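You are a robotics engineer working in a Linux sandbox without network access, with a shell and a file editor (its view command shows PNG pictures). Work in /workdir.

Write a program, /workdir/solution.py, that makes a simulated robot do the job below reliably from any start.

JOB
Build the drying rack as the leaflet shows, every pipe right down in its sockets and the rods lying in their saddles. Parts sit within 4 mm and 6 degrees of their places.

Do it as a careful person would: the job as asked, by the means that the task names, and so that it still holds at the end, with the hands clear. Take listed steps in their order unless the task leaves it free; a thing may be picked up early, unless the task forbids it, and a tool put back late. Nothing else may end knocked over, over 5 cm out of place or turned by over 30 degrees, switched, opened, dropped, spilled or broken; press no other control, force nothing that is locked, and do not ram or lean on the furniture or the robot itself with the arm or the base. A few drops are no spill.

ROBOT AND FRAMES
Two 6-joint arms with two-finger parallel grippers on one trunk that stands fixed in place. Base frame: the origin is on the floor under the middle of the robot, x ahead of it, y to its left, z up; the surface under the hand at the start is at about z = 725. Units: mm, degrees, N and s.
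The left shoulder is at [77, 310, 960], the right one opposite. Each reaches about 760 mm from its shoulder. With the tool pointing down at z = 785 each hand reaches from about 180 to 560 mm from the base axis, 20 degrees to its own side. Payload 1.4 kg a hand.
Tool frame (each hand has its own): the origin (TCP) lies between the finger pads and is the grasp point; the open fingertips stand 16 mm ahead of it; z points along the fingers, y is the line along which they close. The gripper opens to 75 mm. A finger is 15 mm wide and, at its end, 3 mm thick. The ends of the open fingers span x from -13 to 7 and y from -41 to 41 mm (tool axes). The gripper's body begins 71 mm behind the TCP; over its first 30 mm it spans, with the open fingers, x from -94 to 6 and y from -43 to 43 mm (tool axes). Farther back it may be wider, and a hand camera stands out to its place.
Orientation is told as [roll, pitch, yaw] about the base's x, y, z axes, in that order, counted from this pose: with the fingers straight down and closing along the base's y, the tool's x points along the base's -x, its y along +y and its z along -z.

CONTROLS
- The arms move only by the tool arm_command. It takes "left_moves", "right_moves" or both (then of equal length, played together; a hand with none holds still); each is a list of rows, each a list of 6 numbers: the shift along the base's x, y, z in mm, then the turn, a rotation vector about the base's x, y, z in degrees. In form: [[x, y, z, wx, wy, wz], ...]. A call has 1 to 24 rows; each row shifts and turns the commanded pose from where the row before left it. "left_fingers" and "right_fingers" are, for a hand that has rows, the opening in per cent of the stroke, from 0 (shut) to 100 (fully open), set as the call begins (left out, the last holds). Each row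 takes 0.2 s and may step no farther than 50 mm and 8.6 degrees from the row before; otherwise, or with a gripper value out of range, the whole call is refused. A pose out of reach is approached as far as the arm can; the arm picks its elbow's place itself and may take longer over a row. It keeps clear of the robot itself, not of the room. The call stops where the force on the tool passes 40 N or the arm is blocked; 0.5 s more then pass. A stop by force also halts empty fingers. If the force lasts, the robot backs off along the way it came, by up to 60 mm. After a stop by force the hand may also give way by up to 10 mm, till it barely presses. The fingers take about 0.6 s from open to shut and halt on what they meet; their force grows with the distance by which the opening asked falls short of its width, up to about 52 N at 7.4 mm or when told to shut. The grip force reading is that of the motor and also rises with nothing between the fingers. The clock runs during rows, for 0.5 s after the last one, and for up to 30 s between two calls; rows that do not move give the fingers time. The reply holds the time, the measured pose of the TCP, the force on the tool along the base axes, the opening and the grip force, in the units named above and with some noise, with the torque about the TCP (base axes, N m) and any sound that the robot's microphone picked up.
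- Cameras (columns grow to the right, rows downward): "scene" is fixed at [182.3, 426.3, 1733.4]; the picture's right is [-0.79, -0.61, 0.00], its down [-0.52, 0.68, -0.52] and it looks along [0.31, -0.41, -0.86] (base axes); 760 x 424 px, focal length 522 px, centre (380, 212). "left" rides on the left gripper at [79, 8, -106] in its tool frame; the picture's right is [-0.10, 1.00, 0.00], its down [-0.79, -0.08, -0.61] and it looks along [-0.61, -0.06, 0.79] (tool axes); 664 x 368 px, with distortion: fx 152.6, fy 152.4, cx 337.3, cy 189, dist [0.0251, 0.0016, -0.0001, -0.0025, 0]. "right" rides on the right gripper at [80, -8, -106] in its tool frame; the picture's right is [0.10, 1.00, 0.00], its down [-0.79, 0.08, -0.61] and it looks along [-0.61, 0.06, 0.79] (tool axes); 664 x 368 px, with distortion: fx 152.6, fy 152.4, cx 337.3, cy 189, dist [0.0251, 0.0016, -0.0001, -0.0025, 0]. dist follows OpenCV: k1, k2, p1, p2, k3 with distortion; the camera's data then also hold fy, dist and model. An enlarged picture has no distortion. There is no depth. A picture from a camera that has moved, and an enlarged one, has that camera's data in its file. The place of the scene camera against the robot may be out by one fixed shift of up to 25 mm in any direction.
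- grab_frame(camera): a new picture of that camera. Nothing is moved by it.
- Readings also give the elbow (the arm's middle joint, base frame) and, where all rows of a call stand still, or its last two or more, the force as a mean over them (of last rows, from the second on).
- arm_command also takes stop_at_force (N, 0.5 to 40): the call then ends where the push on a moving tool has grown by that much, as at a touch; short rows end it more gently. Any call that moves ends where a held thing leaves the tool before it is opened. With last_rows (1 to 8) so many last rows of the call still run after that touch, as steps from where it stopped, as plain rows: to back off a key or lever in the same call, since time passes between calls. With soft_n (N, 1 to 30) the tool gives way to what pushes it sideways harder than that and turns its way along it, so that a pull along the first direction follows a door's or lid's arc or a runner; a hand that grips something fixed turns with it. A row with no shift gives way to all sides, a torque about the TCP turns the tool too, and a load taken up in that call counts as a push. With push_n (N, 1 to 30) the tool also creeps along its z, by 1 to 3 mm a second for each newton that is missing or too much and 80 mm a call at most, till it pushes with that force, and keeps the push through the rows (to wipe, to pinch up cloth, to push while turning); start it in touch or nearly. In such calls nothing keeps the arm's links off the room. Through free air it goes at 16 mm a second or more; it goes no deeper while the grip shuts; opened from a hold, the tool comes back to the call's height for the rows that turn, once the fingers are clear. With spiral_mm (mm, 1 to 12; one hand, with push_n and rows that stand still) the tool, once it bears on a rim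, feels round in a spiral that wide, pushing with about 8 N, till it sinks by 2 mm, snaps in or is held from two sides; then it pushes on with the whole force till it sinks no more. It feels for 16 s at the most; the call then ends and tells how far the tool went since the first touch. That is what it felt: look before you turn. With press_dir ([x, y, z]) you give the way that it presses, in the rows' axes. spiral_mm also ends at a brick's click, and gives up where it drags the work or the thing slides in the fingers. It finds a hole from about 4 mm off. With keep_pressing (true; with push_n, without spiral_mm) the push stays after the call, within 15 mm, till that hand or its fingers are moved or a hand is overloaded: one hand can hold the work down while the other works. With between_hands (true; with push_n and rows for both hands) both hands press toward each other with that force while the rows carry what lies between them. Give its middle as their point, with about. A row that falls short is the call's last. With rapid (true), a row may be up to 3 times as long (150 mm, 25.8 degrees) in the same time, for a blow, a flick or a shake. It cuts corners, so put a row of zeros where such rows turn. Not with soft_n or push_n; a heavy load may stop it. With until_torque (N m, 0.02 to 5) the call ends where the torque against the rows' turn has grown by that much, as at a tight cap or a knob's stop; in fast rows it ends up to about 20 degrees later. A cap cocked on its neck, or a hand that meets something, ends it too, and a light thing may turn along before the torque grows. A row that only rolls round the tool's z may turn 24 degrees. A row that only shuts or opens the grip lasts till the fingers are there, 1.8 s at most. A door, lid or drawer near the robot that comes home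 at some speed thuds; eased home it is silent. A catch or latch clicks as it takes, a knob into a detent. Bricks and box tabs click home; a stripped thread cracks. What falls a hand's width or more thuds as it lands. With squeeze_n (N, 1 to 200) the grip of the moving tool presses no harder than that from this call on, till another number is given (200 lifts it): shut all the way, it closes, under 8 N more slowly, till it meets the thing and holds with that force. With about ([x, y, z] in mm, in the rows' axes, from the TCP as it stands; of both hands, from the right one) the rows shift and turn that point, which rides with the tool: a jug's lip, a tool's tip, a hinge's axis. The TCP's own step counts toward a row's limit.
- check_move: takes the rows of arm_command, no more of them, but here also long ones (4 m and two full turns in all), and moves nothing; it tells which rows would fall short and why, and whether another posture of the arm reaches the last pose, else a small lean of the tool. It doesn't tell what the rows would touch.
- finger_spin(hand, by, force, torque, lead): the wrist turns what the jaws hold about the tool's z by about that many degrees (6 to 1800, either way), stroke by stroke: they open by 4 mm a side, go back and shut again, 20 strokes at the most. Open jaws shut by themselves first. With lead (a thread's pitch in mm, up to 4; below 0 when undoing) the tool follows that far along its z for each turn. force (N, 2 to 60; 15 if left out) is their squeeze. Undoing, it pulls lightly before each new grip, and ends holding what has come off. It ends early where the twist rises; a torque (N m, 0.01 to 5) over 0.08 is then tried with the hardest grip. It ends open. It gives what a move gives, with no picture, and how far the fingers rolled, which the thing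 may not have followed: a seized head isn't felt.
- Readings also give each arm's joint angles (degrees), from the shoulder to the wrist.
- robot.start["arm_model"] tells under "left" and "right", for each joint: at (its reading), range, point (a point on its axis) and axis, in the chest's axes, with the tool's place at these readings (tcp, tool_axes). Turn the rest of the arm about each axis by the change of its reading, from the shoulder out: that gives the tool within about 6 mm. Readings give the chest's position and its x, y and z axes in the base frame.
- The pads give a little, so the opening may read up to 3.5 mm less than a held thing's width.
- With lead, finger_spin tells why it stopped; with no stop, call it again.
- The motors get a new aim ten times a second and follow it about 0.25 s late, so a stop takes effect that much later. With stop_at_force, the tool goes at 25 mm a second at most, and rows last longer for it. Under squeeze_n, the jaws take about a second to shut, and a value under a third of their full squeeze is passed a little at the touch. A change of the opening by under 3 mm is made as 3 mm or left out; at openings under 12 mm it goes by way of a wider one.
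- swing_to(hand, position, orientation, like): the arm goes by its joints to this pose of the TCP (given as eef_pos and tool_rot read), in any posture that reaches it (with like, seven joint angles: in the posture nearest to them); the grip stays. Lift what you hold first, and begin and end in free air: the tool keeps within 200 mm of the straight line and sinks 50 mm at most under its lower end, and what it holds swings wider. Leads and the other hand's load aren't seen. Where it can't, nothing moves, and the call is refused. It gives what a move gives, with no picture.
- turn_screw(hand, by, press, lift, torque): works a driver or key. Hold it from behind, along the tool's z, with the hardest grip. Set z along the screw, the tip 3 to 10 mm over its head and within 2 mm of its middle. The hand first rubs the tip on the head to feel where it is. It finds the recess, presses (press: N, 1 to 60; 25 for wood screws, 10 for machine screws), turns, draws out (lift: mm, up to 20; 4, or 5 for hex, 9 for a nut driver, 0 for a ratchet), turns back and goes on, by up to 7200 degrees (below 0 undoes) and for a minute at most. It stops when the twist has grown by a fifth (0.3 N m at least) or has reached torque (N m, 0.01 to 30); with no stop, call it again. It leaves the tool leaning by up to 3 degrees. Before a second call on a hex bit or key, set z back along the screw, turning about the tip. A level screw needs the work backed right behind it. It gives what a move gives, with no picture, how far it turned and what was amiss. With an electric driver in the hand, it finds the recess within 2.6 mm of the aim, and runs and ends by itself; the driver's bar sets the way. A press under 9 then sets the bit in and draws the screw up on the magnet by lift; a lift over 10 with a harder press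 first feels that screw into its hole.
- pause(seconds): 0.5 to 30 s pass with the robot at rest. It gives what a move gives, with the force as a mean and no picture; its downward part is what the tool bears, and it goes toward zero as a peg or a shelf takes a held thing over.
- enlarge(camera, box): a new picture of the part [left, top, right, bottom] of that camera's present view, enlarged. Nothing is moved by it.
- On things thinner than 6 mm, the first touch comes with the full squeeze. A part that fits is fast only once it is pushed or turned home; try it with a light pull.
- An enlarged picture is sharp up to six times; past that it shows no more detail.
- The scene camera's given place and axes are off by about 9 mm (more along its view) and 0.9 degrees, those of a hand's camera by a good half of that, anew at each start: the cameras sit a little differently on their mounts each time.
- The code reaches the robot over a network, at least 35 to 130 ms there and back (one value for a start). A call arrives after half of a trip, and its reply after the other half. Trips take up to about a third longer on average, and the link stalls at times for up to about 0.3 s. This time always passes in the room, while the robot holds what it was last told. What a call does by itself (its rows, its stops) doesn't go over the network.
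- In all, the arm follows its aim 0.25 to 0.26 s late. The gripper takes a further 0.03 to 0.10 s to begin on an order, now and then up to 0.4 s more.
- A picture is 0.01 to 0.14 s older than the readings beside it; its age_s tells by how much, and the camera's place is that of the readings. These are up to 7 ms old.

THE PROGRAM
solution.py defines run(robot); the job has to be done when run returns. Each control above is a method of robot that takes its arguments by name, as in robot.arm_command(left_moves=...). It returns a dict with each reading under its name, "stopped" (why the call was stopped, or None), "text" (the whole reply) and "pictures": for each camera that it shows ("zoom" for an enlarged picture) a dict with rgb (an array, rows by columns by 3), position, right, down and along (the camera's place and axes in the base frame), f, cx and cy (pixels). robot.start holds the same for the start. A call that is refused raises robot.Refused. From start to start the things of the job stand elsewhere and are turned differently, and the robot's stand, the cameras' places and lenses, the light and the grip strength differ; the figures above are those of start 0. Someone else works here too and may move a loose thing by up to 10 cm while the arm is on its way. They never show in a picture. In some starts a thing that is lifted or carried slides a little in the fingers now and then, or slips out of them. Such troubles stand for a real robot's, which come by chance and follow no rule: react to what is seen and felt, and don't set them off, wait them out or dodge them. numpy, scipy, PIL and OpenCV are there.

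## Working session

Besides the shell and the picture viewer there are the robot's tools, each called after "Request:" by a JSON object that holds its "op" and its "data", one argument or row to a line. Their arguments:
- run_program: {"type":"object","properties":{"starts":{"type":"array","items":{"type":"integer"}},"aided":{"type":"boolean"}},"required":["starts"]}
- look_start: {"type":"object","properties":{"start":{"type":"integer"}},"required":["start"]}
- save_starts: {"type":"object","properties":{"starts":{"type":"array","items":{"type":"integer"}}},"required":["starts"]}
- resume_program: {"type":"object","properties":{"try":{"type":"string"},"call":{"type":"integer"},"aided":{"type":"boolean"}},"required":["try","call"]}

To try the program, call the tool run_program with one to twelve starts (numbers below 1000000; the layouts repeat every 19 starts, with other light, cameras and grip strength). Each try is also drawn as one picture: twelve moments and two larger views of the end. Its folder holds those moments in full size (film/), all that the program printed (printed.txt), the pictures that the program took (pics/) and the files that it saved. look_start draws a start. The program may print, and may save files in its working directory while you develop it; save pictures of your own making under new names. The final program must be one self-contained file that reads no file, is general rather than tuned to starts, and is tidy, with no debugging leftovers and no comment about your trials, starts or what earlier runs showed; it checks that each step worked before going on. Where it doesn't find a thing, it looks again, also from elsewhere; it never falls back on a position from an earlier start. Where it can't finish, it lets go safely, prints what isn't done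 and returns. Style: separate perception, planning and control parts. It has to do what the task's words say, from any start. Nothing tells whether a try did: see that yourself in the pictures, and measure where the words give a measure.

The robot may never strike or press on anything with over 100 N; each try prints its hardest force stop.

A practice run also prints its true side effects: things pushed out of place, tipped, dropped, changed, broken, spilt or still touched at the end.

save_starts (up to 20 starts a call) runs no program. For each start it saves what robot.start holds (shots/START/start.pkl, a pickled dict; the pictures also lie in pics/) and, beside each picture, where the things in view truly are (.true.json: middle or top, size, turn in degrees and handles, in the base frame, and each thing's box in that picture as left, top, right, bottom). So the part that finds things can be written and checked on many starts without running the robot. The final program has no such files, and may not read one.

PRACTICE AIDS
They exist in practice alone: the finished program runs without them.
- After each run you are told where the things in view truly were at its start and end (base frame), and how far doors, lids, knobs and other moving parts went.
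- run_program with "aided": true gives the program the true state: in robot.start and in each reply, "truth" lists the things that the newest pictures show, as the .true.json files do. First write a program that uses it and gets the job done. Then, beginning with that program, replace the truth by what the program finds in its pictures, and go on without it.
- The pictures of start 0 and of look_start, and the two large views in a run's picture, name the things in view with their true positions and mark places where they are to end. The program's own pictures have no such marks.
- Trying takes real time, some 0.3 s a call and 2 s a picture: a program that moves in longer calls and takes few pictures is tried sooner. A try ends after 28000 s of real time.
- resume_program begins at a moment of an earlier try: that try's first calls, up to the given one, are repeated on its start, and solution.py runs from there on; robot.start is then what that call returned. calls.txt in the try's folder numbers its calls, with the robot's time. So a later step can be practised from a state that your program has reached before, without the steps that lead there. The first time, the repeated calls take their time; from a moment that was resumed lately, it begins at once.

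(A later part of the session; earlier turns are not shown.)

```bash
cd /workdir; cp -r src bak/src12; cat build.sh; cat tmp/cap.py; wc -l src/*; cat src/k_job.py
```

```text
#!/bin/bash
# build.sh [extra files]: concatenates the parts into solution.py
cd /workdir; cat src/[a-y]_*.py "$@" > solution.py; python3 -m py_compile solution.py && wc -l solution.py
CAP=2400;REAL=4000
   101 src/a_geom.py
   179 src/b_shapes.py
   179 src/c_parts.py
    83 src/d_kin.py
   331 src/e_vision.py
   265 src/f_world.py
   246 src/g_eyes.py
   389 src/i_plan.py
   167 src/j_control.py
   491 src/k_job.py
  2431 total
# ======================================================================================
# Skills: looking round, picking up and fitting parts, each with its checks.
# ======================================================================================

class Failed(Exception):
    """A step did not work out. The weight tells how much of the patience that uses up."""

    def __init__(self, text, weight=1):
        super().__init__(text)
        self.weight = weight


class Lost(Failed):
    """A part is not where it should be."""

    def __init__(self, part):
        super().__init__(f"the {part.kind.name} is not where it should be")
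        self.point = part.pose()[:3, 3] * (1, 1, 0) + EZ * TABLE


class Worker:
    HOVER = 7.0
    ASIDES = np.array([(0, 0), (0, 0), (2, 0), (-2, 0), (0, 2), (0, -2)])   # aims for one try after another at a mouth
    SPOTS = [np.array([x, y, TABLE]) for y in (110, -110, 330, -330, 530, -530) for x in (370, 580)]

    def __init__(self, robot):
        self.world = World(robot.start)
        self.eyes = Eyes(robot, self.world)
        self.finder = Finder(self.eyes)
        self.arms = {side: Arm(robot, hand) for side, hand in self.world.hands.items()}
        self.parked, self.calibrated, self.goal = set(), set(), None

    def other(self, arm):
        return self.arms["left" if arm.side == "right" else "right"]

    def go(self, arm, T, alone=True, **options):
        """Travels to a tool pose by a clear way; if alone, the other arm makes room first."""
        if alone:
            self.park(self.other(arm))
        self.parked.discard(arm)
        balls, part = gripper_balls(options.get("opening", arm.hand.width), arm.side), self.world.held(arm.hand)
        if part:
            balls = np.vstack([balls, placed_balls(part.T, part.kind.balls)])
        corners = find_way(Room(self.world, arm.side), T, balls)
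        if corners is None:
            raise Failed("no clear way")
        arm.travel(corners, **options)
        if np.linalg.norm(arm.hand.pose()[:3, 3] - T[:3, 3]) > 14:
            arm.travel([arm.hand.q, corners[-1]])
        if np.linalg.norm(arm.hand.pose()[:3, 3] - T[:3, 3]) > 25:
            raise Failed("the arm fell short")

    def park(self, arm):
        if arm not in self.parked:
            middle = self.world.base.pose()[:3, 3] if self.world.base else (470, 30, TABLE)
            focus = np.vstack([square(middle + EZ * z, half) for z in (0, 150) for half in (40, 120)])
            self.go(arm, rest_pose(self.world, arm.side, focus), alone=False)
            self.parked.add(arm)

    def go_to_view(self, arm, point, distance, before, opening=STROKE):
        """Takes a hand's camera to where it sees a point, from another side than those in the list before."""
        self.park(self.other(arm))
        room = Room(self.world, arm.side, floor=TABLE + 140)
        options = itertools.chain.from_iterable(views(room, point, distance + more, before)[:3] for more in (0, 60, 120))
        for T in itertools.islice(options, 6):
            try:
                self.go(arm, T, opening=opening)
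            except Failed:
                continue
            before.append(unit(point - arm.hand.camera.pose()[:3, 3]))
            return True
        return False

    def free_arm(self, point):
        """The empty-handed arm that is nearest to a point, ready for use."""
        arms = [arm for arm in self.arms.values() if not self.world.held(arm.hand)]
        arm = min(arms, key=lambda a: abs(a.kin.points[0, 1] - point[1]))
        self.calibrate(arm)
        return arm

    def calibrate(self, arm):
        """Learns how a hand and its camera truly stand, from its fingers and from the base."""
        seen, before = 0, []
        for opening in (STROKE, 35, 50, STROKE, 35):
            if arm not in self.calibrated and self.go_to_view(arm, self.world.base.pose()[:3, 3], 390, before, opening):
                fingers = self.eyes.see_fingers(arm.side)
                base, = self.eyes.look(arm.side, [self.world.base])
                if base is False:
                    self.finder.scan(arm.side, square(self.world.base.pose()[:3, 3], 250))
                seen += bool(fingers and base)
                if seen == 2:
                    self.calibrated.add(arm)
        if arm not in self.calibrated:
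            raise Failed(f"the {arm.side} hand's camera could not be calibrated")

    def find_base(self):
        middle = np.array([470, 30, TABLE])
        self.finder.scan("scene", square(middle, 300))
        if self.world.base is None:
            for arm in self.arms.values():
                self.park(arm)
            self.finder.scan("scene", square(middle, 300))
        for spot in self.SPOTS[:8]:
            arm = self.arms["left" if spot[1] > 0 else "right"]
            if self.world.base is None and self.go_to_view(arm, spot, 430, []):
                self.eyes.see_fingers(arm.side)
                self.finder.scan(arm.side, square(spot, 250))
        if self.world.base is None:
            raise Failed("the base was not found")

    def survey(self):
        """Looks round until every part of the kit, as it is laid out, has been seen from two sides."""
        world, spots, tried = self.world, list(self.SPOTS), {}
        for y in (0, 400, -400):
            if world.lacking(1):
                self.finder.scan("scene", square((470, y, TABLE), 260), world.lacking(1))
        for _ in range(40):
            unsure = [b for b in world.loose() if len(b.seen_from) < 2 and len(tried.setdefault(b, [])) < 2]
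            if not world.lacking(2) or not (unsure or spots):
                break
            point, before = (unsure[0].pose()[:3, 3], tried[unsure[0]]) if unsure else (spots.pop(0), [])
            arm = self.free_arm(point)
            if self.go_to_view(arm, point, 400, before):
                self.finder.scan(arm.side, square(point, 190), world.lacking(2))
            else:
                before.append(EZ)
        for body in world.loose():
            if not body.seen_from or len(body.seen_from) < 2 and body.kind not in world.lacking(2):
                world.forget(body)
        world.mark_table()

    def search_all(self, near):
        for kind in self.world.lacking(1):
            self.search(kind, near)

    def search(self, kind, near):
        """Looks for stray parts of a kind, however they lie: from several sides near a point, then all round."""
        world, sides, refuted = self.world, [], []
        spots = sorted(self.SPOTS, key=lambda spot: np.linalg.norm(spot - near))
        for point, before in [(near, sides), (near, None), (near, sides), (near, sides)] + [(spot, []) for spot in spots]:
            if kind not in world.lacking(1):
                break
            arm = self.free_arm(point)
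            if before is not None and not self.go_to_view(arm, point, 400, before):
                continue
            camera = "scene" if before is None else arm.side
            picture = self.finder.scan(camera, square(point, 220), [LONG] * (world.block is None))
            for T, root in self.finder.sightings(picture, kind, near)[:KIT[kind]]:
                fresh = all(np.linalg.norm((T - X)[:3, 3]) > 8 for X in refuted)
                if fresh and kind in world.lacking(1) and not self.confirm(world.new(kind.shape, T, root, None, kind)):
                    refuted.append(T)

    def confirm(self, part):
        """Tells whether a loose part is truly there, from close views from different sides; forgets it if not."""
        before, verdicts = [], []
        for _ in range(4):
            point = part.pose()[:3, 3]
            arm = self.free_arm(point)
            if not self.go_to_view(arm, point, 330, before):
                break
            verdicts.append(self.finder.witness(arm.side, part))
            if sum(filter(None, verdicts)) >= 3 and (2 in verdicts or not part.kind.spins):
                return True
            if verdicts.count(0) == 2:
                break
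        self.world.forget(part)
        return False

    def see_part(self, arm, part):
        """Locates a part that is to be picked up; fails if it has gone or has moved too far for the plan to hold."""
        points = part.kind.balls[:, :3]
        before = apply(part.pose(), points)
        if self.eyes.look(arm.side, [part], margin=20) == [False]:
            if part.parent:
                raise Failed(f"the {part.kind.name} could not be seen in its place")
            self.world.forget(part)
            raise Lost(part)
        if np.linalg.norm(apply(part.pose(), points) - before, axis=1).max() > 12:
            raise Failed(f"the {part.kind.name} has moved")

    def pick(self, arm, part, grip):
        """Takes hold of a part with the tool at the pose grip in its frame, and lifts it clear."""
        self.calibrate(arm)
        T = self.goal = part.pose() @ grip
        self.go(arm, stand_off(arm.hand, part, T), opening=open_width(part.kind))
        arm.feel()
        for share, speed in ((0.44, 50), (0, 40)):
            self.see_part(arm, part)
            T = part.pose() @ grip
            arm.follow(arm.line(blend(T, stand_off(arm.hand, part, T), share), speed), hold=2)
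        if arm.trim(T, np.diag(1 / np.array([3, 1.0, 3, 2 * DEG, 3 * DEG, 2 * DEG])) @ both(T[:3, :3].T), 5) > 3.5:
            self.world.loosen(part, spread((4, 4, 2 if part.parent else 7), 1))
            raise Failed(f"the hand did not get round the {part.kind.name}")
        arm.grip(0, rows=6)
        self.world.take_hold(arm.hand, part)
        self.check_hold(arm)
        if self.world.over_base(part):
            self.lift_out(arm, 35)
        else:
            arm.relax()
            arm.follow(arm.line(shifted(arm.hand.pose(), EZ * 35), 40), hold=2)
        self.check_hold(arm)
        self.eyes.look(arm.side, [part])

    def lift_out(self, arm, height):
        part = self.world.held(arm.hand)
        arm.ease_up(height, apply(part.pose(), part.kind.feet))

    def check_hold(self, arm):
        """Fails if the jaws' opening shows that they do not hold the part that they should."""
        part = self.world.held(arm.hand)
        if part and not -4.5 < arm.hand.width - 2 * part.kind.radius < 2:
            self.world.forget(part)
            raise Lost(part)

    def watch(self, arm, joint, scene=False):
        """Locates the base, the carriers and the held part in a picture of where they meet."""
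        self.check_hold(arm)
        bodies, points = [self.world.base] + joint.carriers + [joint.part], joint.surroundings()
        seen = self.eyes.look(arm.side, bodies, points)
        if scene and self.eyes.shown("scene", np.vstack([points, *[joint.mouths()] * 8])) > 0.4:
            seen = [a or b or a for a, b in zip(seen, self.eyes.look("scene", bodies, points))]
        if False in seen:
            raise Failed("a joint could not be seen")

    def insert(self, arm, place, T):
        """Sets the held part into its place, which it has with the tool at about T, and presses it home."""
        world, part = self.world, self.world.held(arm.hand)
        joint, self.goal = Joint(world, part, place), T
        place.home = inv(world.base.pose()) @ T @ part.T
        self.go(arm, joint.tool(25))
        arm.feel()
        for aside in self.ASIDES[:1 if part.kind in RAILS else None] * ((2.5, 1.5) if part.kind is ROD else 1):
            world.loosen(part, world.doubt(part) * 0.25)
            for carrier in joint.carriers:
                world.loosen(carrier, spread((0.4, 0.4, 0), 0.4))
            self.watch(arm, joint, scene=True)
            arm.follow(arm.line(joint.hover(self.HOVER, aside)[0], 30), hold=2)
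            for _ in range(2):
                self.watch(arm, joint)
                T, weights, rate = joint.hover(self.HOVER, aside)
                far = np.linalg.norm(weights @ difference(T, arm.hand.pose())) > 6
                if far:
                    arm.follow(arm.line(T, 30), hold=2)
                miss = arm.trim(T, weights, 7)
                if miss < 2 and not far:
                    break
            if miss < 4 and self.lower(arm, joint, rate):
                if part.kind is ROD:
                    self.centre(arm, joint)
                return joint
            self.lift_out(arm, 22 - joint.gaps()[:, 2].min())
            if miss > 2:
                arm.feel()
        raise Failed(f"the {part.kind.name} did not go in")

    def lower(self, arm, joint, rate):
        """Lowers a hovering part, works it in and presses it home; tells whether it is in so far that it may be let go."""
        depth, force = joint.place.depth, 4 if joint.part.kind in RAILS else 5
        arm.dip(rate * (joint.gaps()[:, 2].mean() + 7))
        self.work_in(arm, joint, 5.5, ((3, None), (force, "shiver"), (force, "rock"), (force + 1, "shiver")))
        if not joint.deeper_than(3.5):
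            return False
        for reached, goal in ((5.5, depth - 7), (depth / 2 - 2, depth + 1)):
            if joint.deeper_than(reached) and not joint.deeper_than(goal - 2):
                arm.follow(arm.line(joint.tool(-goal), 25))
        arm.press(6, joint.sticking_point())
        self.work_in(arm, joint, depth - 3, ((6, "shiver"), (7, "shiver"), (7, "rock"), (9, "shiver"), (11, "shiver"))[
            :5 if joint.part.kind is not ROD else 2])
        arm.relax()
        self.watch(arm, joint, scene=not joint.deeper_than(depth - 5))
        return joint.deeper_than(0.45 * depth) and not joint.deeper_than(depth + 7)

    def centre(self, arm, joint):
        """Slides a rod along its saddles to its place over the base."""
        T = joint.part.pose()
        miss = (self.world.base.pose() @ joint.place.home - T)[:3, 3] @ T[:3, 2]
        if abs(miss) > 1.2:
            goal = shifted(arm.hand.pose(), T[:3, 2] * np.clip(miss, -3, 3))
            arm.trim(goal, np.diag(1 / np.array([0.9, 0.9, 2, DEG, DEG, 0.6 * DEG])), 4)
            arm.relax()

    def work_in(self, arm, joint, depth, presses):
        """Presses on a part, with one force and wiggle after the other, until it is that deep in."""
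        for force, wiggle in [*presses, (0, None)]:
            if joint.part.kind in RAILS:   # a rail that bears on one end tilts in the jaws
                self.world.loosen(joint.part, self.world.doubt(joint.part) * 0.2)
                self.eyes.look(arm.side, [joint.part])
            if not force or joint.deeper_than(depth) or joint.askew() or not joint.in_line():
                break
            point = joint.sticking_point()
            arm.press(force, point, {"shiver": arm.shiver(), "rock": arm.rock(point, 3.5 * DEG), None: []}[wiggle])

    def let_go(self, arm):
        """Opens the jaws and backs them off the part."""
        part = self.world.held(arm.hand)
        self.world.attach(part, None)
        arm.grip(open_width(part.kind))
        arm.follow(arm.line(stand_off(arm.hand, part, arm.hand.pose()), 50), hold=2)

    def set_down(self, arm):
        """Lays the held part on a free spot of the table."""
        part = self.world.held(arm.hand)
        found = resting_place(self.world, part)
        if found is None:
            raise Failed(f"there is no room to put the {part.kind.name} down")
        self.goal, rest = found
        self.go(arm, shifted(self.goal, EZ * 30))
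        arm.feel()
        arm.follow(arm.line(shifted(self.goal, -EZ * 3), 20), hold=2)
        arm.relax()
        self.let_go(arm)
        lying = shifted(part.pose(), EZ * (rest[2, 3] - part.pose()[2, 3]))
        self.world.put(part, None, lying, spread((7, 7, 1.5), (2, 2, 5)))

    def back_off(self, arm):
        """Takes a hand that was interrupted at work up and away from what is near it."""
        arm.relax()
        part, T = self.world.held(arm.hand), arm.hand.pose()
        if not part and arm.hand.width < 28:
            arm.grip(35)
        up = shifted(T, (EZ if part else way_out(T)) * 45)
        if part and any(np.linalg.norm((part.pose() - X)[:3, 3]) < SOCKET + 5 for X in self.world.openings(part.kind)):
            self.lift_out(arm, 40)
        elif T[2, 3] < 1040 and np.isfinite(strain(arm.hand, up, 0)):
            arm.follow(arm.line(up, 40), hold=2)


# ======================================================================================
# The job: the leaflet's steps in their order.
# ======================================================================================

class Job:
    PATIENCE = 22

    def __init__(self, robot):
        self.worker = Worker(robot)
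        self.world, self.eyes, self.arms = self.worker.world, self.worker.eyes, self.worker.arms
        self.target, self.tries, self.surveyed, self.at_rack = None, 0, False, False

    def holding_arm(self):
        return next((arm for arm in self.arms.values() if self.world.held(arm.hand)), None)

    def fetch(self, step):
        """Picks up a part for a place of this step."""
        world, kind = self.world, step[0].kind
        move = next_move(world, step)
        if move is None:
            for part in world.loose(kind):
                self.worker.confirm(part)
            self.worker.search(kind, world.base.pose()[:3, 3])
            move = next_move(world, step) or tight_move(world, step)
        if move is None:
            raise Failed(f"no {kind.name} can be found and reached", weight=6)
        self.target, self.tries, self.at_rack = move.place, 0, world.over_base(move.part)
        if kind in RAILS and move.place:
            self.check_pipes(move.place)
        self.worker.pick(self.arms[move.side], move.part, move.grip)

    def fit(self, arm, step):
        """Fits the held part into the place meant for it, else into another of the step; or lays it down for a new grip."""
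        worker, world, part = self.worker, self.world, self.world.held(arm.hand)
        self.tries, self.at_rack = self.tries + 1, True
        for place in sorted(step, key=lambda place: place is not self.target):
            found = place.part is None and place.kind is part.kind and held_at(world, part, world.base.pose() @ place.T)
            if found and self.tries <= (5 if part.kind in RAILS else 3):
                if part.kind in RAILS and (self.tries > 1 or place is not self.target):
                    self.check_pipes(place)
                seat = worker.insert(arm, place, found[1]).seat()
                worker.let_go(arm)
                world.seat(part, place, seat)
                return self.verify(arm, place)
        worker.set_down(arm)

    def seen_seated(self, name, places):
        """Tells for each place whether a camera sees its part in it; None where it cannot tell."""
        parts = [place.part for place in places]
        points = np.vstack([apply(part.pose(), part.shape.corners) for part in parts])
        if name == "scene" and self.eyes.shown(name, points) < 0.4:
            return [None] * len(places)
        for part in parts:
            self.world.loosen(part, spread((1.5 * (part.kind is ROD), 0, 2.5), 0))
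        seen = self.eyes.look(name, [self.world.base] + parts, points)[1:]
        verdicts = [found and place.holds(place.part.T) for found, place in zip(seen, places)]
        for place, verdict in zip(places, verdicts):
            if verdict is not False:
                self.world.settle(place)
        return verdicts

    def check_pipes(self, place):
        """Finds how the two pipes stand that a rail is to go on: they rock in their sockets, and the rail will hide them."""
        pipes, before = place.carriers, []
        for pipe in pipes:
            self.world.loosen(pipe.part, spread((1.5, 1.5, 0), 1.2))
        middle = np.mean([pipe.part.pose()[:3, 3] for pipe in pipes], 0)
        arm = self.worker.free_arm(middle)
        verdicts = [self.seen_seated(arm.side, pipes) for _ in range(2) if self.worker.go_to_view(arm, middle, 310, before)]
        for pipe, *seen in zip(pipes, *verdicts, self.seen_seated("scene", pipes)):
            if True not in seen:
                self.verify(arm, pipe)

    def verify(self, arm, place):
        """Checks that a part sits in its place, from up to three sides; empties the place if it does not."""
        part, before = place.part, []
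        verdicts = self.seen_seated(arm.side, [place])
        if True not in verdicts:
            verdicts += self.seen_seated("scene", [place])
        for _ in range(2):
            if True not in verdicts and self.worker.go_to_view(arm, part.pose()[:3, 3], 330, before):
                verdicts += self.seen_seated(arm.side, [place])
        if True not in verdicts and verdicts.count(False) > 1:
            if place.holds(part.T):
                self.world.forget(part)
                raise Lost(part)
            self.world.attach(part, None)
            place.strict = False
            raise Failed(f"the {part.kind.name} does not sit right")

    def inspect(self):
        """Looks over all that has been built."""
        places = [place for place in self.world.places() if place.part]
        middle = self.world.base.pose()[:3, 3] + EZ * 80
        arm = self.worker.free_arm(middle)
        if self.worker.go_to_view(arm, middle, 400, []):
            self.worker.finder.scan(arm.side, square(middle, 200))
            for place, seated in zip(places, self.seen_seated(arm.side, places) if places else []):
                if seated is False or seated is None and self.target and place in self.target.carriers:
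                    self.verify(arm, place)

    def recover(self, trouble):
        """Backs the hands off and finds out how things stand."""
        worker = self.worker
        if worker.goal is not None and not isinstance(trouble, Lost):
            self.world.bad_poses.append(worker.goal)
        worker.goal = None
        for arm in self.arms.values():
            if arm not in worker.parked:
                try:
                    worker.check_hold(arm)
                except Lost as loss:
                    trouble = loss
                worker.back_off(arm)
        if self.surveyed and isinstance(trouble, Lost):
            worker.search_all(trouble.point)
        if self.at_rack:
            self.inspect()

    def build(self):
        if not self.surveyed:
            self.worker.find_base()
            self.worker.survey()
            self.surveyed = True
            self.worker.search_all(self.world.base.pose()[:3, 3])
        for _ in range(3 * len(self.world.places())):
            step, arm = self.world.present_step(), self.holding_arm()
            if step is None:
                return self.inspect()
            if arm is None:
                self.fetch(step)
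            else:
                self.fit(arm, step)

    def finish(self):
        """Empties the hands, takes them clear, and tells what is not done."""
        for arm in self.arms.values():
            for action in (self.worker.set_down, self.worker.park):
                try:
                    if action == self.worker.park or self.world.held(arm.hand):
                        action(arm)
                except (Failed, Stopped) as trouble:
                    print(f"The {arm.side} arm could not finish: {trouble}.")
        missing = collections.Counter(place.kind.name for place in self.world.places() if place.part is None)
        listed = ", ".join(f"{count} x {name}" for name, count in missing.items())
        print(f"Not fitted: {listed}." if missing else "The rack is built.")

    def run(self):
        trouble, patience = None, self.PATIENCE
        while patience > 0:
            try:
                if trouble:
                    self.recover(trouble)
                self.build()
                break
            except (Failed, Stopped) as error:
                trouble, patience = error, patience - getattr(error, "weight", 1)
                print(f"Trouble: {trouble}.")
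        self.finish()


def run(robot):
    Job(robot).run()
```

```bash
cd /workdir; cat src/i_plan.py
```

```text
# ======================================================================================
# Planning: grips, views and ways that the arms reach and that keep clear of everything.
# ======================================================================================

def placed_balls(T, balls):
    """The balls as they lie for each of the poses T."""
    P = balls[:, :3] @ np.swapaxes(T[..., :3, :3], -1, -2) + T[..., None, :3, 3]
    return np.concatenate([P, np.broadcast_to(balls[:, 3:], P.shape[:-1] + (2,))], -1)


def slid(T, directions, distances):
    """For each of the poses T, that pose shifted along its direction by each of the distances."""
    out = np.repeat(T[:, None], len(distances), 1)
    out[..., :3, 3] += np.reshape(directions, (-1, 1, 3)) * np.array(distances)[:, None]
    return out


def way_out(T):
    """The most upward direction in which open jaws at T can leave what is between them."""
    return unit(EZ - T[..., :3, 1] * T[..., 2:3, 1] - 0.05 * T[..., :3, 2])


def lifted(T, feet, rise):
    """The pose T raised straight up; if it carries a pair of feet, the lower one rises alone until they are level."""
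    if not len(feet):
        return shifted(T, EZ * rise)
    low, high = feet[np.argsort(feet[:, 2])]
    alone = min(high[2] - low[2], rise)
    return pose(high + EZ * (rise - alone), rot(turn_between(low - high, low + EZ * alone - high))) @ pose(-high) @ T


def open_width(kind):
    return 2 * kind.radius + 14


def forearm_balls(hand, q):
    joints = hand.joint_points(q)
    return np.c_[np.vstack([np.linspace(joints[2], joints[3], 6)[2:], joints[4]]), np.tile((40, 20), (5, 1))]


class Room:
    """The obstacles for one hand as they are now, without some things. For a move that is to be made at once, the other
    arm counts too; and so do, for an empty hand, the places in which a missing part may be standing."""

    def __init__(self, world, side, skip=(), floor=TABLE, at_once=True):
        self.hand, self.floor, self.bad_poses = world.hands[side], floor, world.bad_poses
        other = world.hands["left" if side == "right" else "right"]
        solids = [(b.shape, b.pose()) for b in world.things if b not in skip and b.parent is not self.hand]
        if at_once:
            solids += [(gripper_shape(STROKE, True), other.pose()), (arm_shape(other.joint_points()), np.eye(4))]
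        if at_once and world.base and not world.held(self.hand):
            solids += [(kind.shape, T) for kind in world.lacking(1) for T in world.openings(kind)]
        self.solids = [(shape, inv(T)) for shape, T in solids + world.fixtures()]

    def plus(self, shape, T):
        room = copy.copy(self)
        room.solids = self.solids + [(shape, inv(T))]
        return room

    def crowding(self, balls):
        """For each ball: 0 if it has the room it wants, 1 if it touches something, more if it goes in."""
        flat = balls.reshape(-1, 5)
        centres, reach, gap = flat[:, :3], flat[:, 3] + flat[:, 4], flat[:, 2] - self.floor
        columns = np.ascontiguousarray(centres.T)
        for shape, back in self.solids:
            corners = apply(inv(back), shape.corners)
            near = np.flatnonzero(columns[2] - reach < corners[:, 2].max())
            for k in (0, 1):
                near = near[(columns[k, near] + reach[near] > corners[:, k].min())
                            & (columns[k, near] - reach[near] < corners[:, k].max())]
            if len(near):
                gap[near] = np.minimum(gap[near], shape.distance(apply(back, centres[near])))
        return np.maximum((reach - gap) / flat[:, 4], 0).reshape(balls.shape[:-1])

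    def along(self, path, in_hand):
        """The worst crowding of the arm, and of the balls in its tool frame, at each of these joint readings."""
        balls = [np.vstack([placed_balls(self.hand.pose(q), in_hand), forearm_balls(self.hand, q)]) for q in path]
        return self.crowding(np.array(balls)).max(1)


def strain(hand, T, spare=6):
    """A cost for each of the tool poses T that grows toward the arm's limits, and is infinite within spare degrees."""
    q, stretch = hand.joints_for_many(T)
    free = np.minimum(q - hand.kin.usable[:, 0], hand.kin.usable[:, 1] - q) / DEG
    cost = (np.clip(1 - free / (20, 15, 45, 15, 40, 25), 0, None) ** 2).sum(-1) * 3
    return np.where((free.min(-1) > spare) & (stretch > 1), cost, np.inf)


def stand_off(hand, part, T):
    """Where open jaws wait to go down to their pose T at a part: clear of its top, if the arm reaches so high."""
    rise = apply(part.pose(), part.shape.corners)[:, 2].max() + 26 - T[2, 3]
    poses = [shifted(T, way_out(T) * distance) for distance in np.linspace(np.clip(rise, 50, 85), 50, 4)]
    return next((X for X in poses if np.isfinite(strain(hand, X, 2))), poses[-1])


@functools.cache
def grips_of(kind, depths):
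    """Poses of the tool in the part's frame at which nothing but the pads touches the part, and their costs."""
    rows = list(itertools.product(kind.spots, range(0, 360, 10), [0] if kind.spins else range(0, 360, 10), depths))
    grips = np.array([pose((0, 0, spot), rot(EZ * spin * DEG) @ rot(EY * tilt * DEG)) @ pose((3, 0, -depth))
                      for spot, tilt, spin, depth in rows])
    spot, _, _, depth = np.array(rows).T
    costs = 0.06 * depth + (np.maximum(20 - (kind.half - spot), 0) / 8 if kind in (LONG, SHORT) else spot / 30)
    balls = gripper_balls(2 * kind.radius, "left")
    fine = np.array([(kind.shape.distance(P[:, :3]) - balls[:, 3] > np.where(balls[:, 2] > -60, -0.2, 8)).all()
                     for P in placed_balls(grips, balls)])
    return grips[fine], costs[fine]


class Station:
    """The ways in which one hand can hold a part at one pose, with a cost for each grip and twin.

    In a tight spot, and where the grip is given, there is less choice, and so less room is asked for.
    """

    def __init__(self, room, kind, T, grip=None, tight=False):
        self.bare, self.room, self.kind = room, room.plus(kind.shape, T), kind
        grips, self.grip_costs = grips_of(kind, (8, 12) if tight else (1, 8)) if grip is None else (grip[None], np.zeros(1))
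        self.spare, self.tightest = (0, 1.15) if tight or grip is not None else (6, 0.8)
        self.tools = T @ kind.twins[None] @ grips[:, None]
        lean = np.arccos(np.clip(-self.tools[..., 2, 2], -1, 1))
        self.costs = strain(room.hand, pose(EZ * 25) @ self.tools, self.spare)
        self.costs += (lean / (50 * DEG)) ** 2 + 2 * self.tools[..., 2, 1] ** 2
        for bad in room.bad_poses:
            self.costs += 2 * np.exp(-(((self.tools - bad) / (0.5, 0.5, 0.5, 50)) ** 2).sum((-1, -2)))
        self.checked = np.isinf(self.costs)

    def check(self, grips, twins):
        """Adds the cost of crowding on the way in and out, and on the way up with the part."""
        T, hand = self.tools[grips, twins], self.room.hand
        ways, up = slid(T, way_out(T), (0, 12, 28, 50)), slid(T, EZ, (15, 35, 48))
        crowding = np.where(np.isinf(strain(hand, np.array([T, ways[:, -1], up[:, -1]]), self.spare).sum(0)), np.inf, 0)
        wide, shut = [gripper_balls(width, hand.side) for width in (open_width(self.kind), 2 * self.kind.radius)]
        for room, poses, balls in ((self.room, ways[:, :1], wide), (self.room, ways[:, 1:], wide), (self.bare, up, shut)):
            left = crowding < self.tightest
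            if left.any():
                crowding[left] = np.maximum(crowding[left], room.crowding(placed_balls(poses[left], balls)).max((1, 2)))
        left = crowding < self.tightest
        if left.any():
            forearms = np.array([forearm_balls(hand, q) for q in hand.joints_for_many(T[left])[0]])
            crowding[left] = np.maximum(crowding[left], 1.3 * self.bare.crowding(forearms).max(1))
        self.costs[grips, twins] += np.where(crowding < self.tightest, 5 * crowding ** 2, np.inf)
        self.checked[grips, twins] = True


def best_grip(stations, limit=np.inf):
    """The cheapest grip that serves at all stations: its cost and the tool's pose at each; or None."""
    own = stations[0].grip_costs
    while True:
        least = np.array([s.costs.min(1) for s in stations])
        total = own + least.sum(0)
        grip = total.argmin()
        if total[grip] >= limit:
            return None
        twins = [s.costs[grip].argmin() for s in stations]
        if all(s.checked[grip, twin] for s, twin in zip(stations, twins)):
            return total[grip], [s.tools[grip, twin] for s, twin in zip(stations, twins)]
        for k, s in enumerate(stations):
            if not s.checked[grip, twins[k]]:
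                others = own + np.delete(least, k, 0).sum(0)
                totals = np.where(s.checked, np.inf, s.costs + others[:, None]).ravel()
                batch = np.argsort(totals)[:80]
                s.check(*np.unravel_index(batch[np.isfinite(totals[batch])], s.costs.shape))


Move = collections.namedtuple("Move", "cost side part grip place")


def cheapest_move(world, kind, sources, place, tight=False):
    """The best way for one of the sources, each a part, its pose and an extra cost, to a place or just up."""
    best = Move(np.inf, None, None, None, place)
    for (part, T, extra), side in itertools.product(sources, world.hands):
        room = Room(world, side, [part, place and place.part], at_once=False)
        stations = [Station(room, kind, T, tight=tight)]
        if np.isfinite(stations[0].costs).any():
            stations += [Station(room, kind, world.base.pose() @ place.T, tight=tight)] if place else []
            found = best_grip(stations, best.cost - extra)
            if found:
                best = Move(found[0] + extra, side, part, inv(T) @ found[1][0], place)
    return best


def next_move(world, step):
    """The next move in a step of the leaflet. The farthest place comes first, and so does a part that is in the way.

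    A place that is awkward to reach with any grip taken at the table is served by way of another place of the step.
    """
    kind = step[0].kind
    base, parts = world.base.pose(), world.loose(kind)
    sources = [(part, part.pose(), -3.0 * world.over_base(part)) for part in parts]
    shoulder = np.clip(np.mean([T[1, 3] for _, T, _ in sources] or [0]), -300, 300) * EY
    empty = [place for place in step if place.part is None]
    for place in sorted(empty, key=lambda place: -np.linalg.norm((base @ place.T)[:2, 3] - shoulder[:2])):
        best = cheapest_move(world, kind, sources, place)
        for stage in step:
            if stage is not place and best.cost > 4.5:
                first = cheapest_move(world, kind, sources, stage)
                staged = stage.part, stage.part.pose() if stage.part else base @ stage.T, 0
                second = cheapest_move(world, kind, [staged], place)
                if first.cost + second.cost + 1.5 < best.cost:
                    best = (second if stage.part else first)._replace(cost=first.cost + second.cost + 1.5)
        if best.side:
            return best
    return None


def tight_move(world, step):
    """A move for a part that lies awkwardly: to a place with little room to spare, or else just up, to be laid down anew."""
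    kind = step[0].kind
    sources = [(part, part.pose(), 0) for part in world.loose(kind)]
    for places in ([place for place in step if place.part is None], [None]):
        best = min([cheapest_move(world, kind, sources, place, True) for place in places], key=lambda move: move.cost)
        if best.side:
            return best
    return None


def held_at(world, part, T):
    """The cost and the tool's pose with which a held part is best set at the pose T, or at a twin of it; or None."""
    found = best_grip([Station(Room(world, part.parent.side, at_once=False), part.kind, T, inv(part.T))])
    return found and (found[0], found[1][0])


def resting_place(world, part):
    """Where a held part is best laid down, on a free spot of the known table: the tool's pose and the part's; or None.

    If the fingers stand out below the part, it is let go from a little above the table.
    """
    room, table, options = Room(world, part.parent.side, floor=0, at_once=False), Hull(world.table_points), []
    for x, y, rest in itertools.product(range(200, 700, 35), range(-600, 600, 35), part.kind.rests):
        if rest.bare and table.distance(np.array([(x, y, TABLE)]))[0] < 0:
            for yaw in np.arange(0, rest.period + 1e-6, 30 * DEG):
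                T = flat_pose(x, y, TABLE, yaw) @ rest.T
                balls = placed_balls(T, part.kind.balls)
                on_table = table.distance(balls[:, :3] * (1, 1, 0) + EZ * TABLE).max() < 0
                if on_table and room.crowding(balls + (0, 0, 0, 0, 8)).max() == 0:
                    options.append(T)
    options.sort(key=lambda T: np.linalg.norm(T[:3, 3] - room.hand.kin.points[0] - (330, 0, 0)))
    for height in (0, 9, 18):
        found = ((held_at(world, part, shifted(T, EZ * height)), T) for T in options if not height or abs(T[2, 2]) < 0.5)
        found = list(itertools.islice(((*way, T) for way, T in found if way), 12))
        if found:
            return min(found, key=lambda option: option[0])[1:]
    return None


def views(room, point, distance, before=()):
    """Clear tool poses from which the hand's camera sees a point, best first; unlike the view directions before."""
    hand, sight = room.hand, np.array([-np.sin(14 * DEG), 0, np.cos(14 * DEG)])
    turns = np.array([rot(EZ * azimuth * DEG) @ rot(-EY * lean * DEG) @ TOOL_DOWN @ rot(EZ * roll * DEG)
                      for azimuth in range(-120, 121, 20) for lean in (0, 15, 30, 45, 60) for roll in (-40, 0, 40)])
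    T = np.tile(np.eye(4), (len(turns), 1, 1))
    T[:, :3, :3], T[:, :3, 3] = turns, point - turns @ (sight * distance + hand.camera.T[:3, 3])
    costs = strain(hand, T) + (1 + turns[:, 2, 2]) * 2 + 0.3 * np.abs(hand.joints_for_many(T)[0] - hand.q).sum(1)
    for direction in before:
        costs += 4 * np.exp(-((turns @ sight - direction) ** 2).sum(1) / 0.2)
    costs[room.crowding(placed_balls(T, gripper_balls(STROKE, hand.side) + (0, 0, 0, 0, 25))).max(1) > 0] = np.inf
    return [T[i] for i in np.argsort(costs) if np.isfinite(costs[i])]


def raised(hand, q, rise):
    """Joint readings on the way straight up from q; where a joint nears its limit, the tool turns or is drawn in."""
    low, high = np.minimum(hand.kin.usable[:, 0] + 4 * DEG, q), np.maximum(hand.kin.usable[:, 1] - 4 * DEG, q)
    start, path, weights = hand.pose(q), [q], np.diag([0.5, 0.5, 1, 40, 40, 40])
    for height in np.linspace(0, rise, int(np.ceil(rise / 25)) + 1)[1:]:
        for _ in range(2):
            miss = weights @ difference(shifted(start, EZ * height), hand.pose(q))
            q = q + lsq_linear(weights @ hand.kin.jacobian(q + hand.offsets), miss, (low - q, high - q), "bvls").x
        path.append(q)
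    return path


def between(corners, hand, step):
    """Joint readings through the corners, about step mm of the tool's way apart."""
    path = []
    for a, b in zip(corners, corners[1:]):
        move = hand.kin.jacobian((a + b) / 2) @ (b - a)
        length = max(np.linalg.norm(move[:3]), 200 * np.linalg.norm(move[3:]), 150 * np.abs(b - a).max())
        path += list(np.linspace(a, b, int(length / step) + 2)[1:])
    return path


def worst_between(crowding):
    """The worst crowding on a way, but for the stretches that lead straight out of a tight start and into a tight end."""
    for _ in range(2):
        while len(crowding) > 1 and crowding[1] < crowding[0] - 0.04:
            crowding = crowding[1:]
        crowding = crowding[::-1]
    return crowding.max()


def find_way(room, goal, balls):
    """Corners of a clear way in joint space from where the hand is to the tool pose goal; or None."""
    hand = room.hand
    start, ends = hand.pose(), [hand.q, hand.joints_for(goal)]
    wide = balls * (1, 1, 1, 1, 0) + (0, 0, 0, 0, 22)
    allowed = max(0.25, room.along(ends, balls).max() + 0.1)
    low, best = max(start[2, 3], goal[2, 3]), (0.9, None)
    for top in (None, low, low + 30, low + 60, low + 100, low + 150, low + 200):
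        up, down = [[q] if top is None else raised(hand, q, top - T[2, 3]) for T, q in zip((start, goal), ends)]
        upright = room.along(ends + between(up, hand, 15) + between(down, hand, 15), balls).max()
        across = worst_between(room.along(up[-1:] + between([up[-1], down[-1]], hand, 15), wide))
        crowding = max(across, upright * (upright > allowed))
        if crowding < best[0]:
            best = crowding, up + down[::-1]
        if crowding < 0.1:
            break
    return best[1]


def rest_pose(world, side, focus):
    """A clear pose for an idle hand: drawn in, far from the base, and out of the scene camera's sight of focus."""
    hand, room, eye = world.hands[side], Room(world, side, floor=TABLE + 200), world.cameras["scene"].pose()[:3, 3]
    outward, balls, options = 1 if side == "left" else -1, gripper_balls(STROKE, side), []
    for turn, reach, lean in itertools.product(range(0, 61, 10), (230, 290), (0, 15)):
        R = rot(EZ * outward * turn * DEG)
        T = pose(hand.kin.points[0] * (1, 1, 0) + R @ (reach, 0, 1030), R @ rot(-EY * lean * DEG) @ TOOL_DOWN)
        q = hand.joints_for(T)
        hidden = arm_shape(hand.joint_points(q)).hides(eye, focus, 20)
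        hidden |= gripper_shape(STROKE, True).hides(apply(inv(T), eye), apply(inv(T), focus), 20)
        crowding = room.along([q], balls + (0, 0, 0, 0, 15))[0]
        options.append((strain(hand, T) + 30 * crowding + 3 * hidden.mean() - turn / 40, T))
    return min(options, key=lambda option: option[0])[1]


class Joint:
    """A held part and the place where it is to go: their geometry as now known."""

    def __init__(self, world, part, place):
        self.base, self.hand, self.part, self.place = world.base, part.parent, part, place
        self.carriers = [c.part for c in place.carriers if c]

    def mouths(self):
        """Where the sockets or saddles are, in the room."""
        frames = [c.part.pose() @ inv(c.home) if c else self.base.pose() for c in self.place.carriers]
        return np.array([apply(T, mouth) for T, mouth in zip(frames, self.place.mouths)])

    def seat(self):
        """The pose that the part is to have, given where its carriers are."""
        base, mouths = self.base.pose(), self.mouths()
        drawn = apply(base, self.place.mouths)
        R = rot(turn_between(drawn[1] - drawn[0], mouths[1] - mouths[0])) if len(mouths) > 1 else np.eye(3)
        return pose(mouths.mean(0), R) @ pose(-drawn.mean(0)) @ base @ self.place.home

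    def tool(self, height):
        """The tool's pose with the part's feet at that height over the mouths."""
        return shifted(self.seat() @ inv(self.part.T), EZ * (height + self.place.depth))

    def gaps(self):
        """From each mouth to the foot that is to enter it."""
        return apply(self.part.pose() @ inv(self.place.home), self.place.mouths - EZ * self.place.depth) - self.mouths()

    def in_line(self):
        return np.linalg.norm(self.gaps()[:, :2], axis=1).max() < 8

    def deeper_than(self, depth):
        """Whether every foot is that far down its mouth."""
        return self.in_line() and self.gaps()[:, 2].max() < -depth

    def askew(self):
        """Whether one foot has gone down its mouth while another is held up at the rim."""
        return self.gaps()[:, 2].min() < -9 and self.gaps()[:, 2].max() > -3.5

    def sticking_point(self):
        """The point to press through: between the mouths, nearer to one whose foot lags behind."""
        shares = np.exp((self.gaps()[:, 2] - self.gaps()[:, 2].max()) / 5)
        return shares @ self.mouths() / shares.sum()

    def surroundings(self):
        around = np.array(list(itertools.product((-35, 35), (-35, 35), (-25, 25))))
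        return np.vstack([*(self.mouths()[:, None] + around), apply(self.part.pose(), self.part.shape.corners)])

    def hover(self, height, aside):
        """The tool's pose from which the shoulder joint alone lowers the part into its mouths, the weights of
        a miss from there, and that joint's turn per mm down."""
        hand, mouths = self.hand, self.mouths()
        entry = shifted(self.tool(-0.5), self.base.pose()[:3, :2] @ aside)
        q = hand.joints_for(entry)
        shoulder = hand.kin.jacobian(q + hand.offsets)[:, 1]
        levers = [lever_matrix(m - entry[:3, 3]) for m in mouths]
        rise = np.mean(levers, 0)[2]
        rate = -1 / (rise @ shoulder)
        landed = np.eye(6) + np.outer(shoulder, rise) * rate
        rows = [lever[:2] @ landed / (0.55 * len(mouths) ** 0.5) for lever in levers]
        rows += [landed[3:5] / (1.2 * DEG), [(levers[0] - levers[-1])[2] @ landed / 2.5, rise / (0.5 * height)]]
        q[1] -= rate * (height + 0.5)
        return hand.pose(q), np.vstack(rows), rate
```

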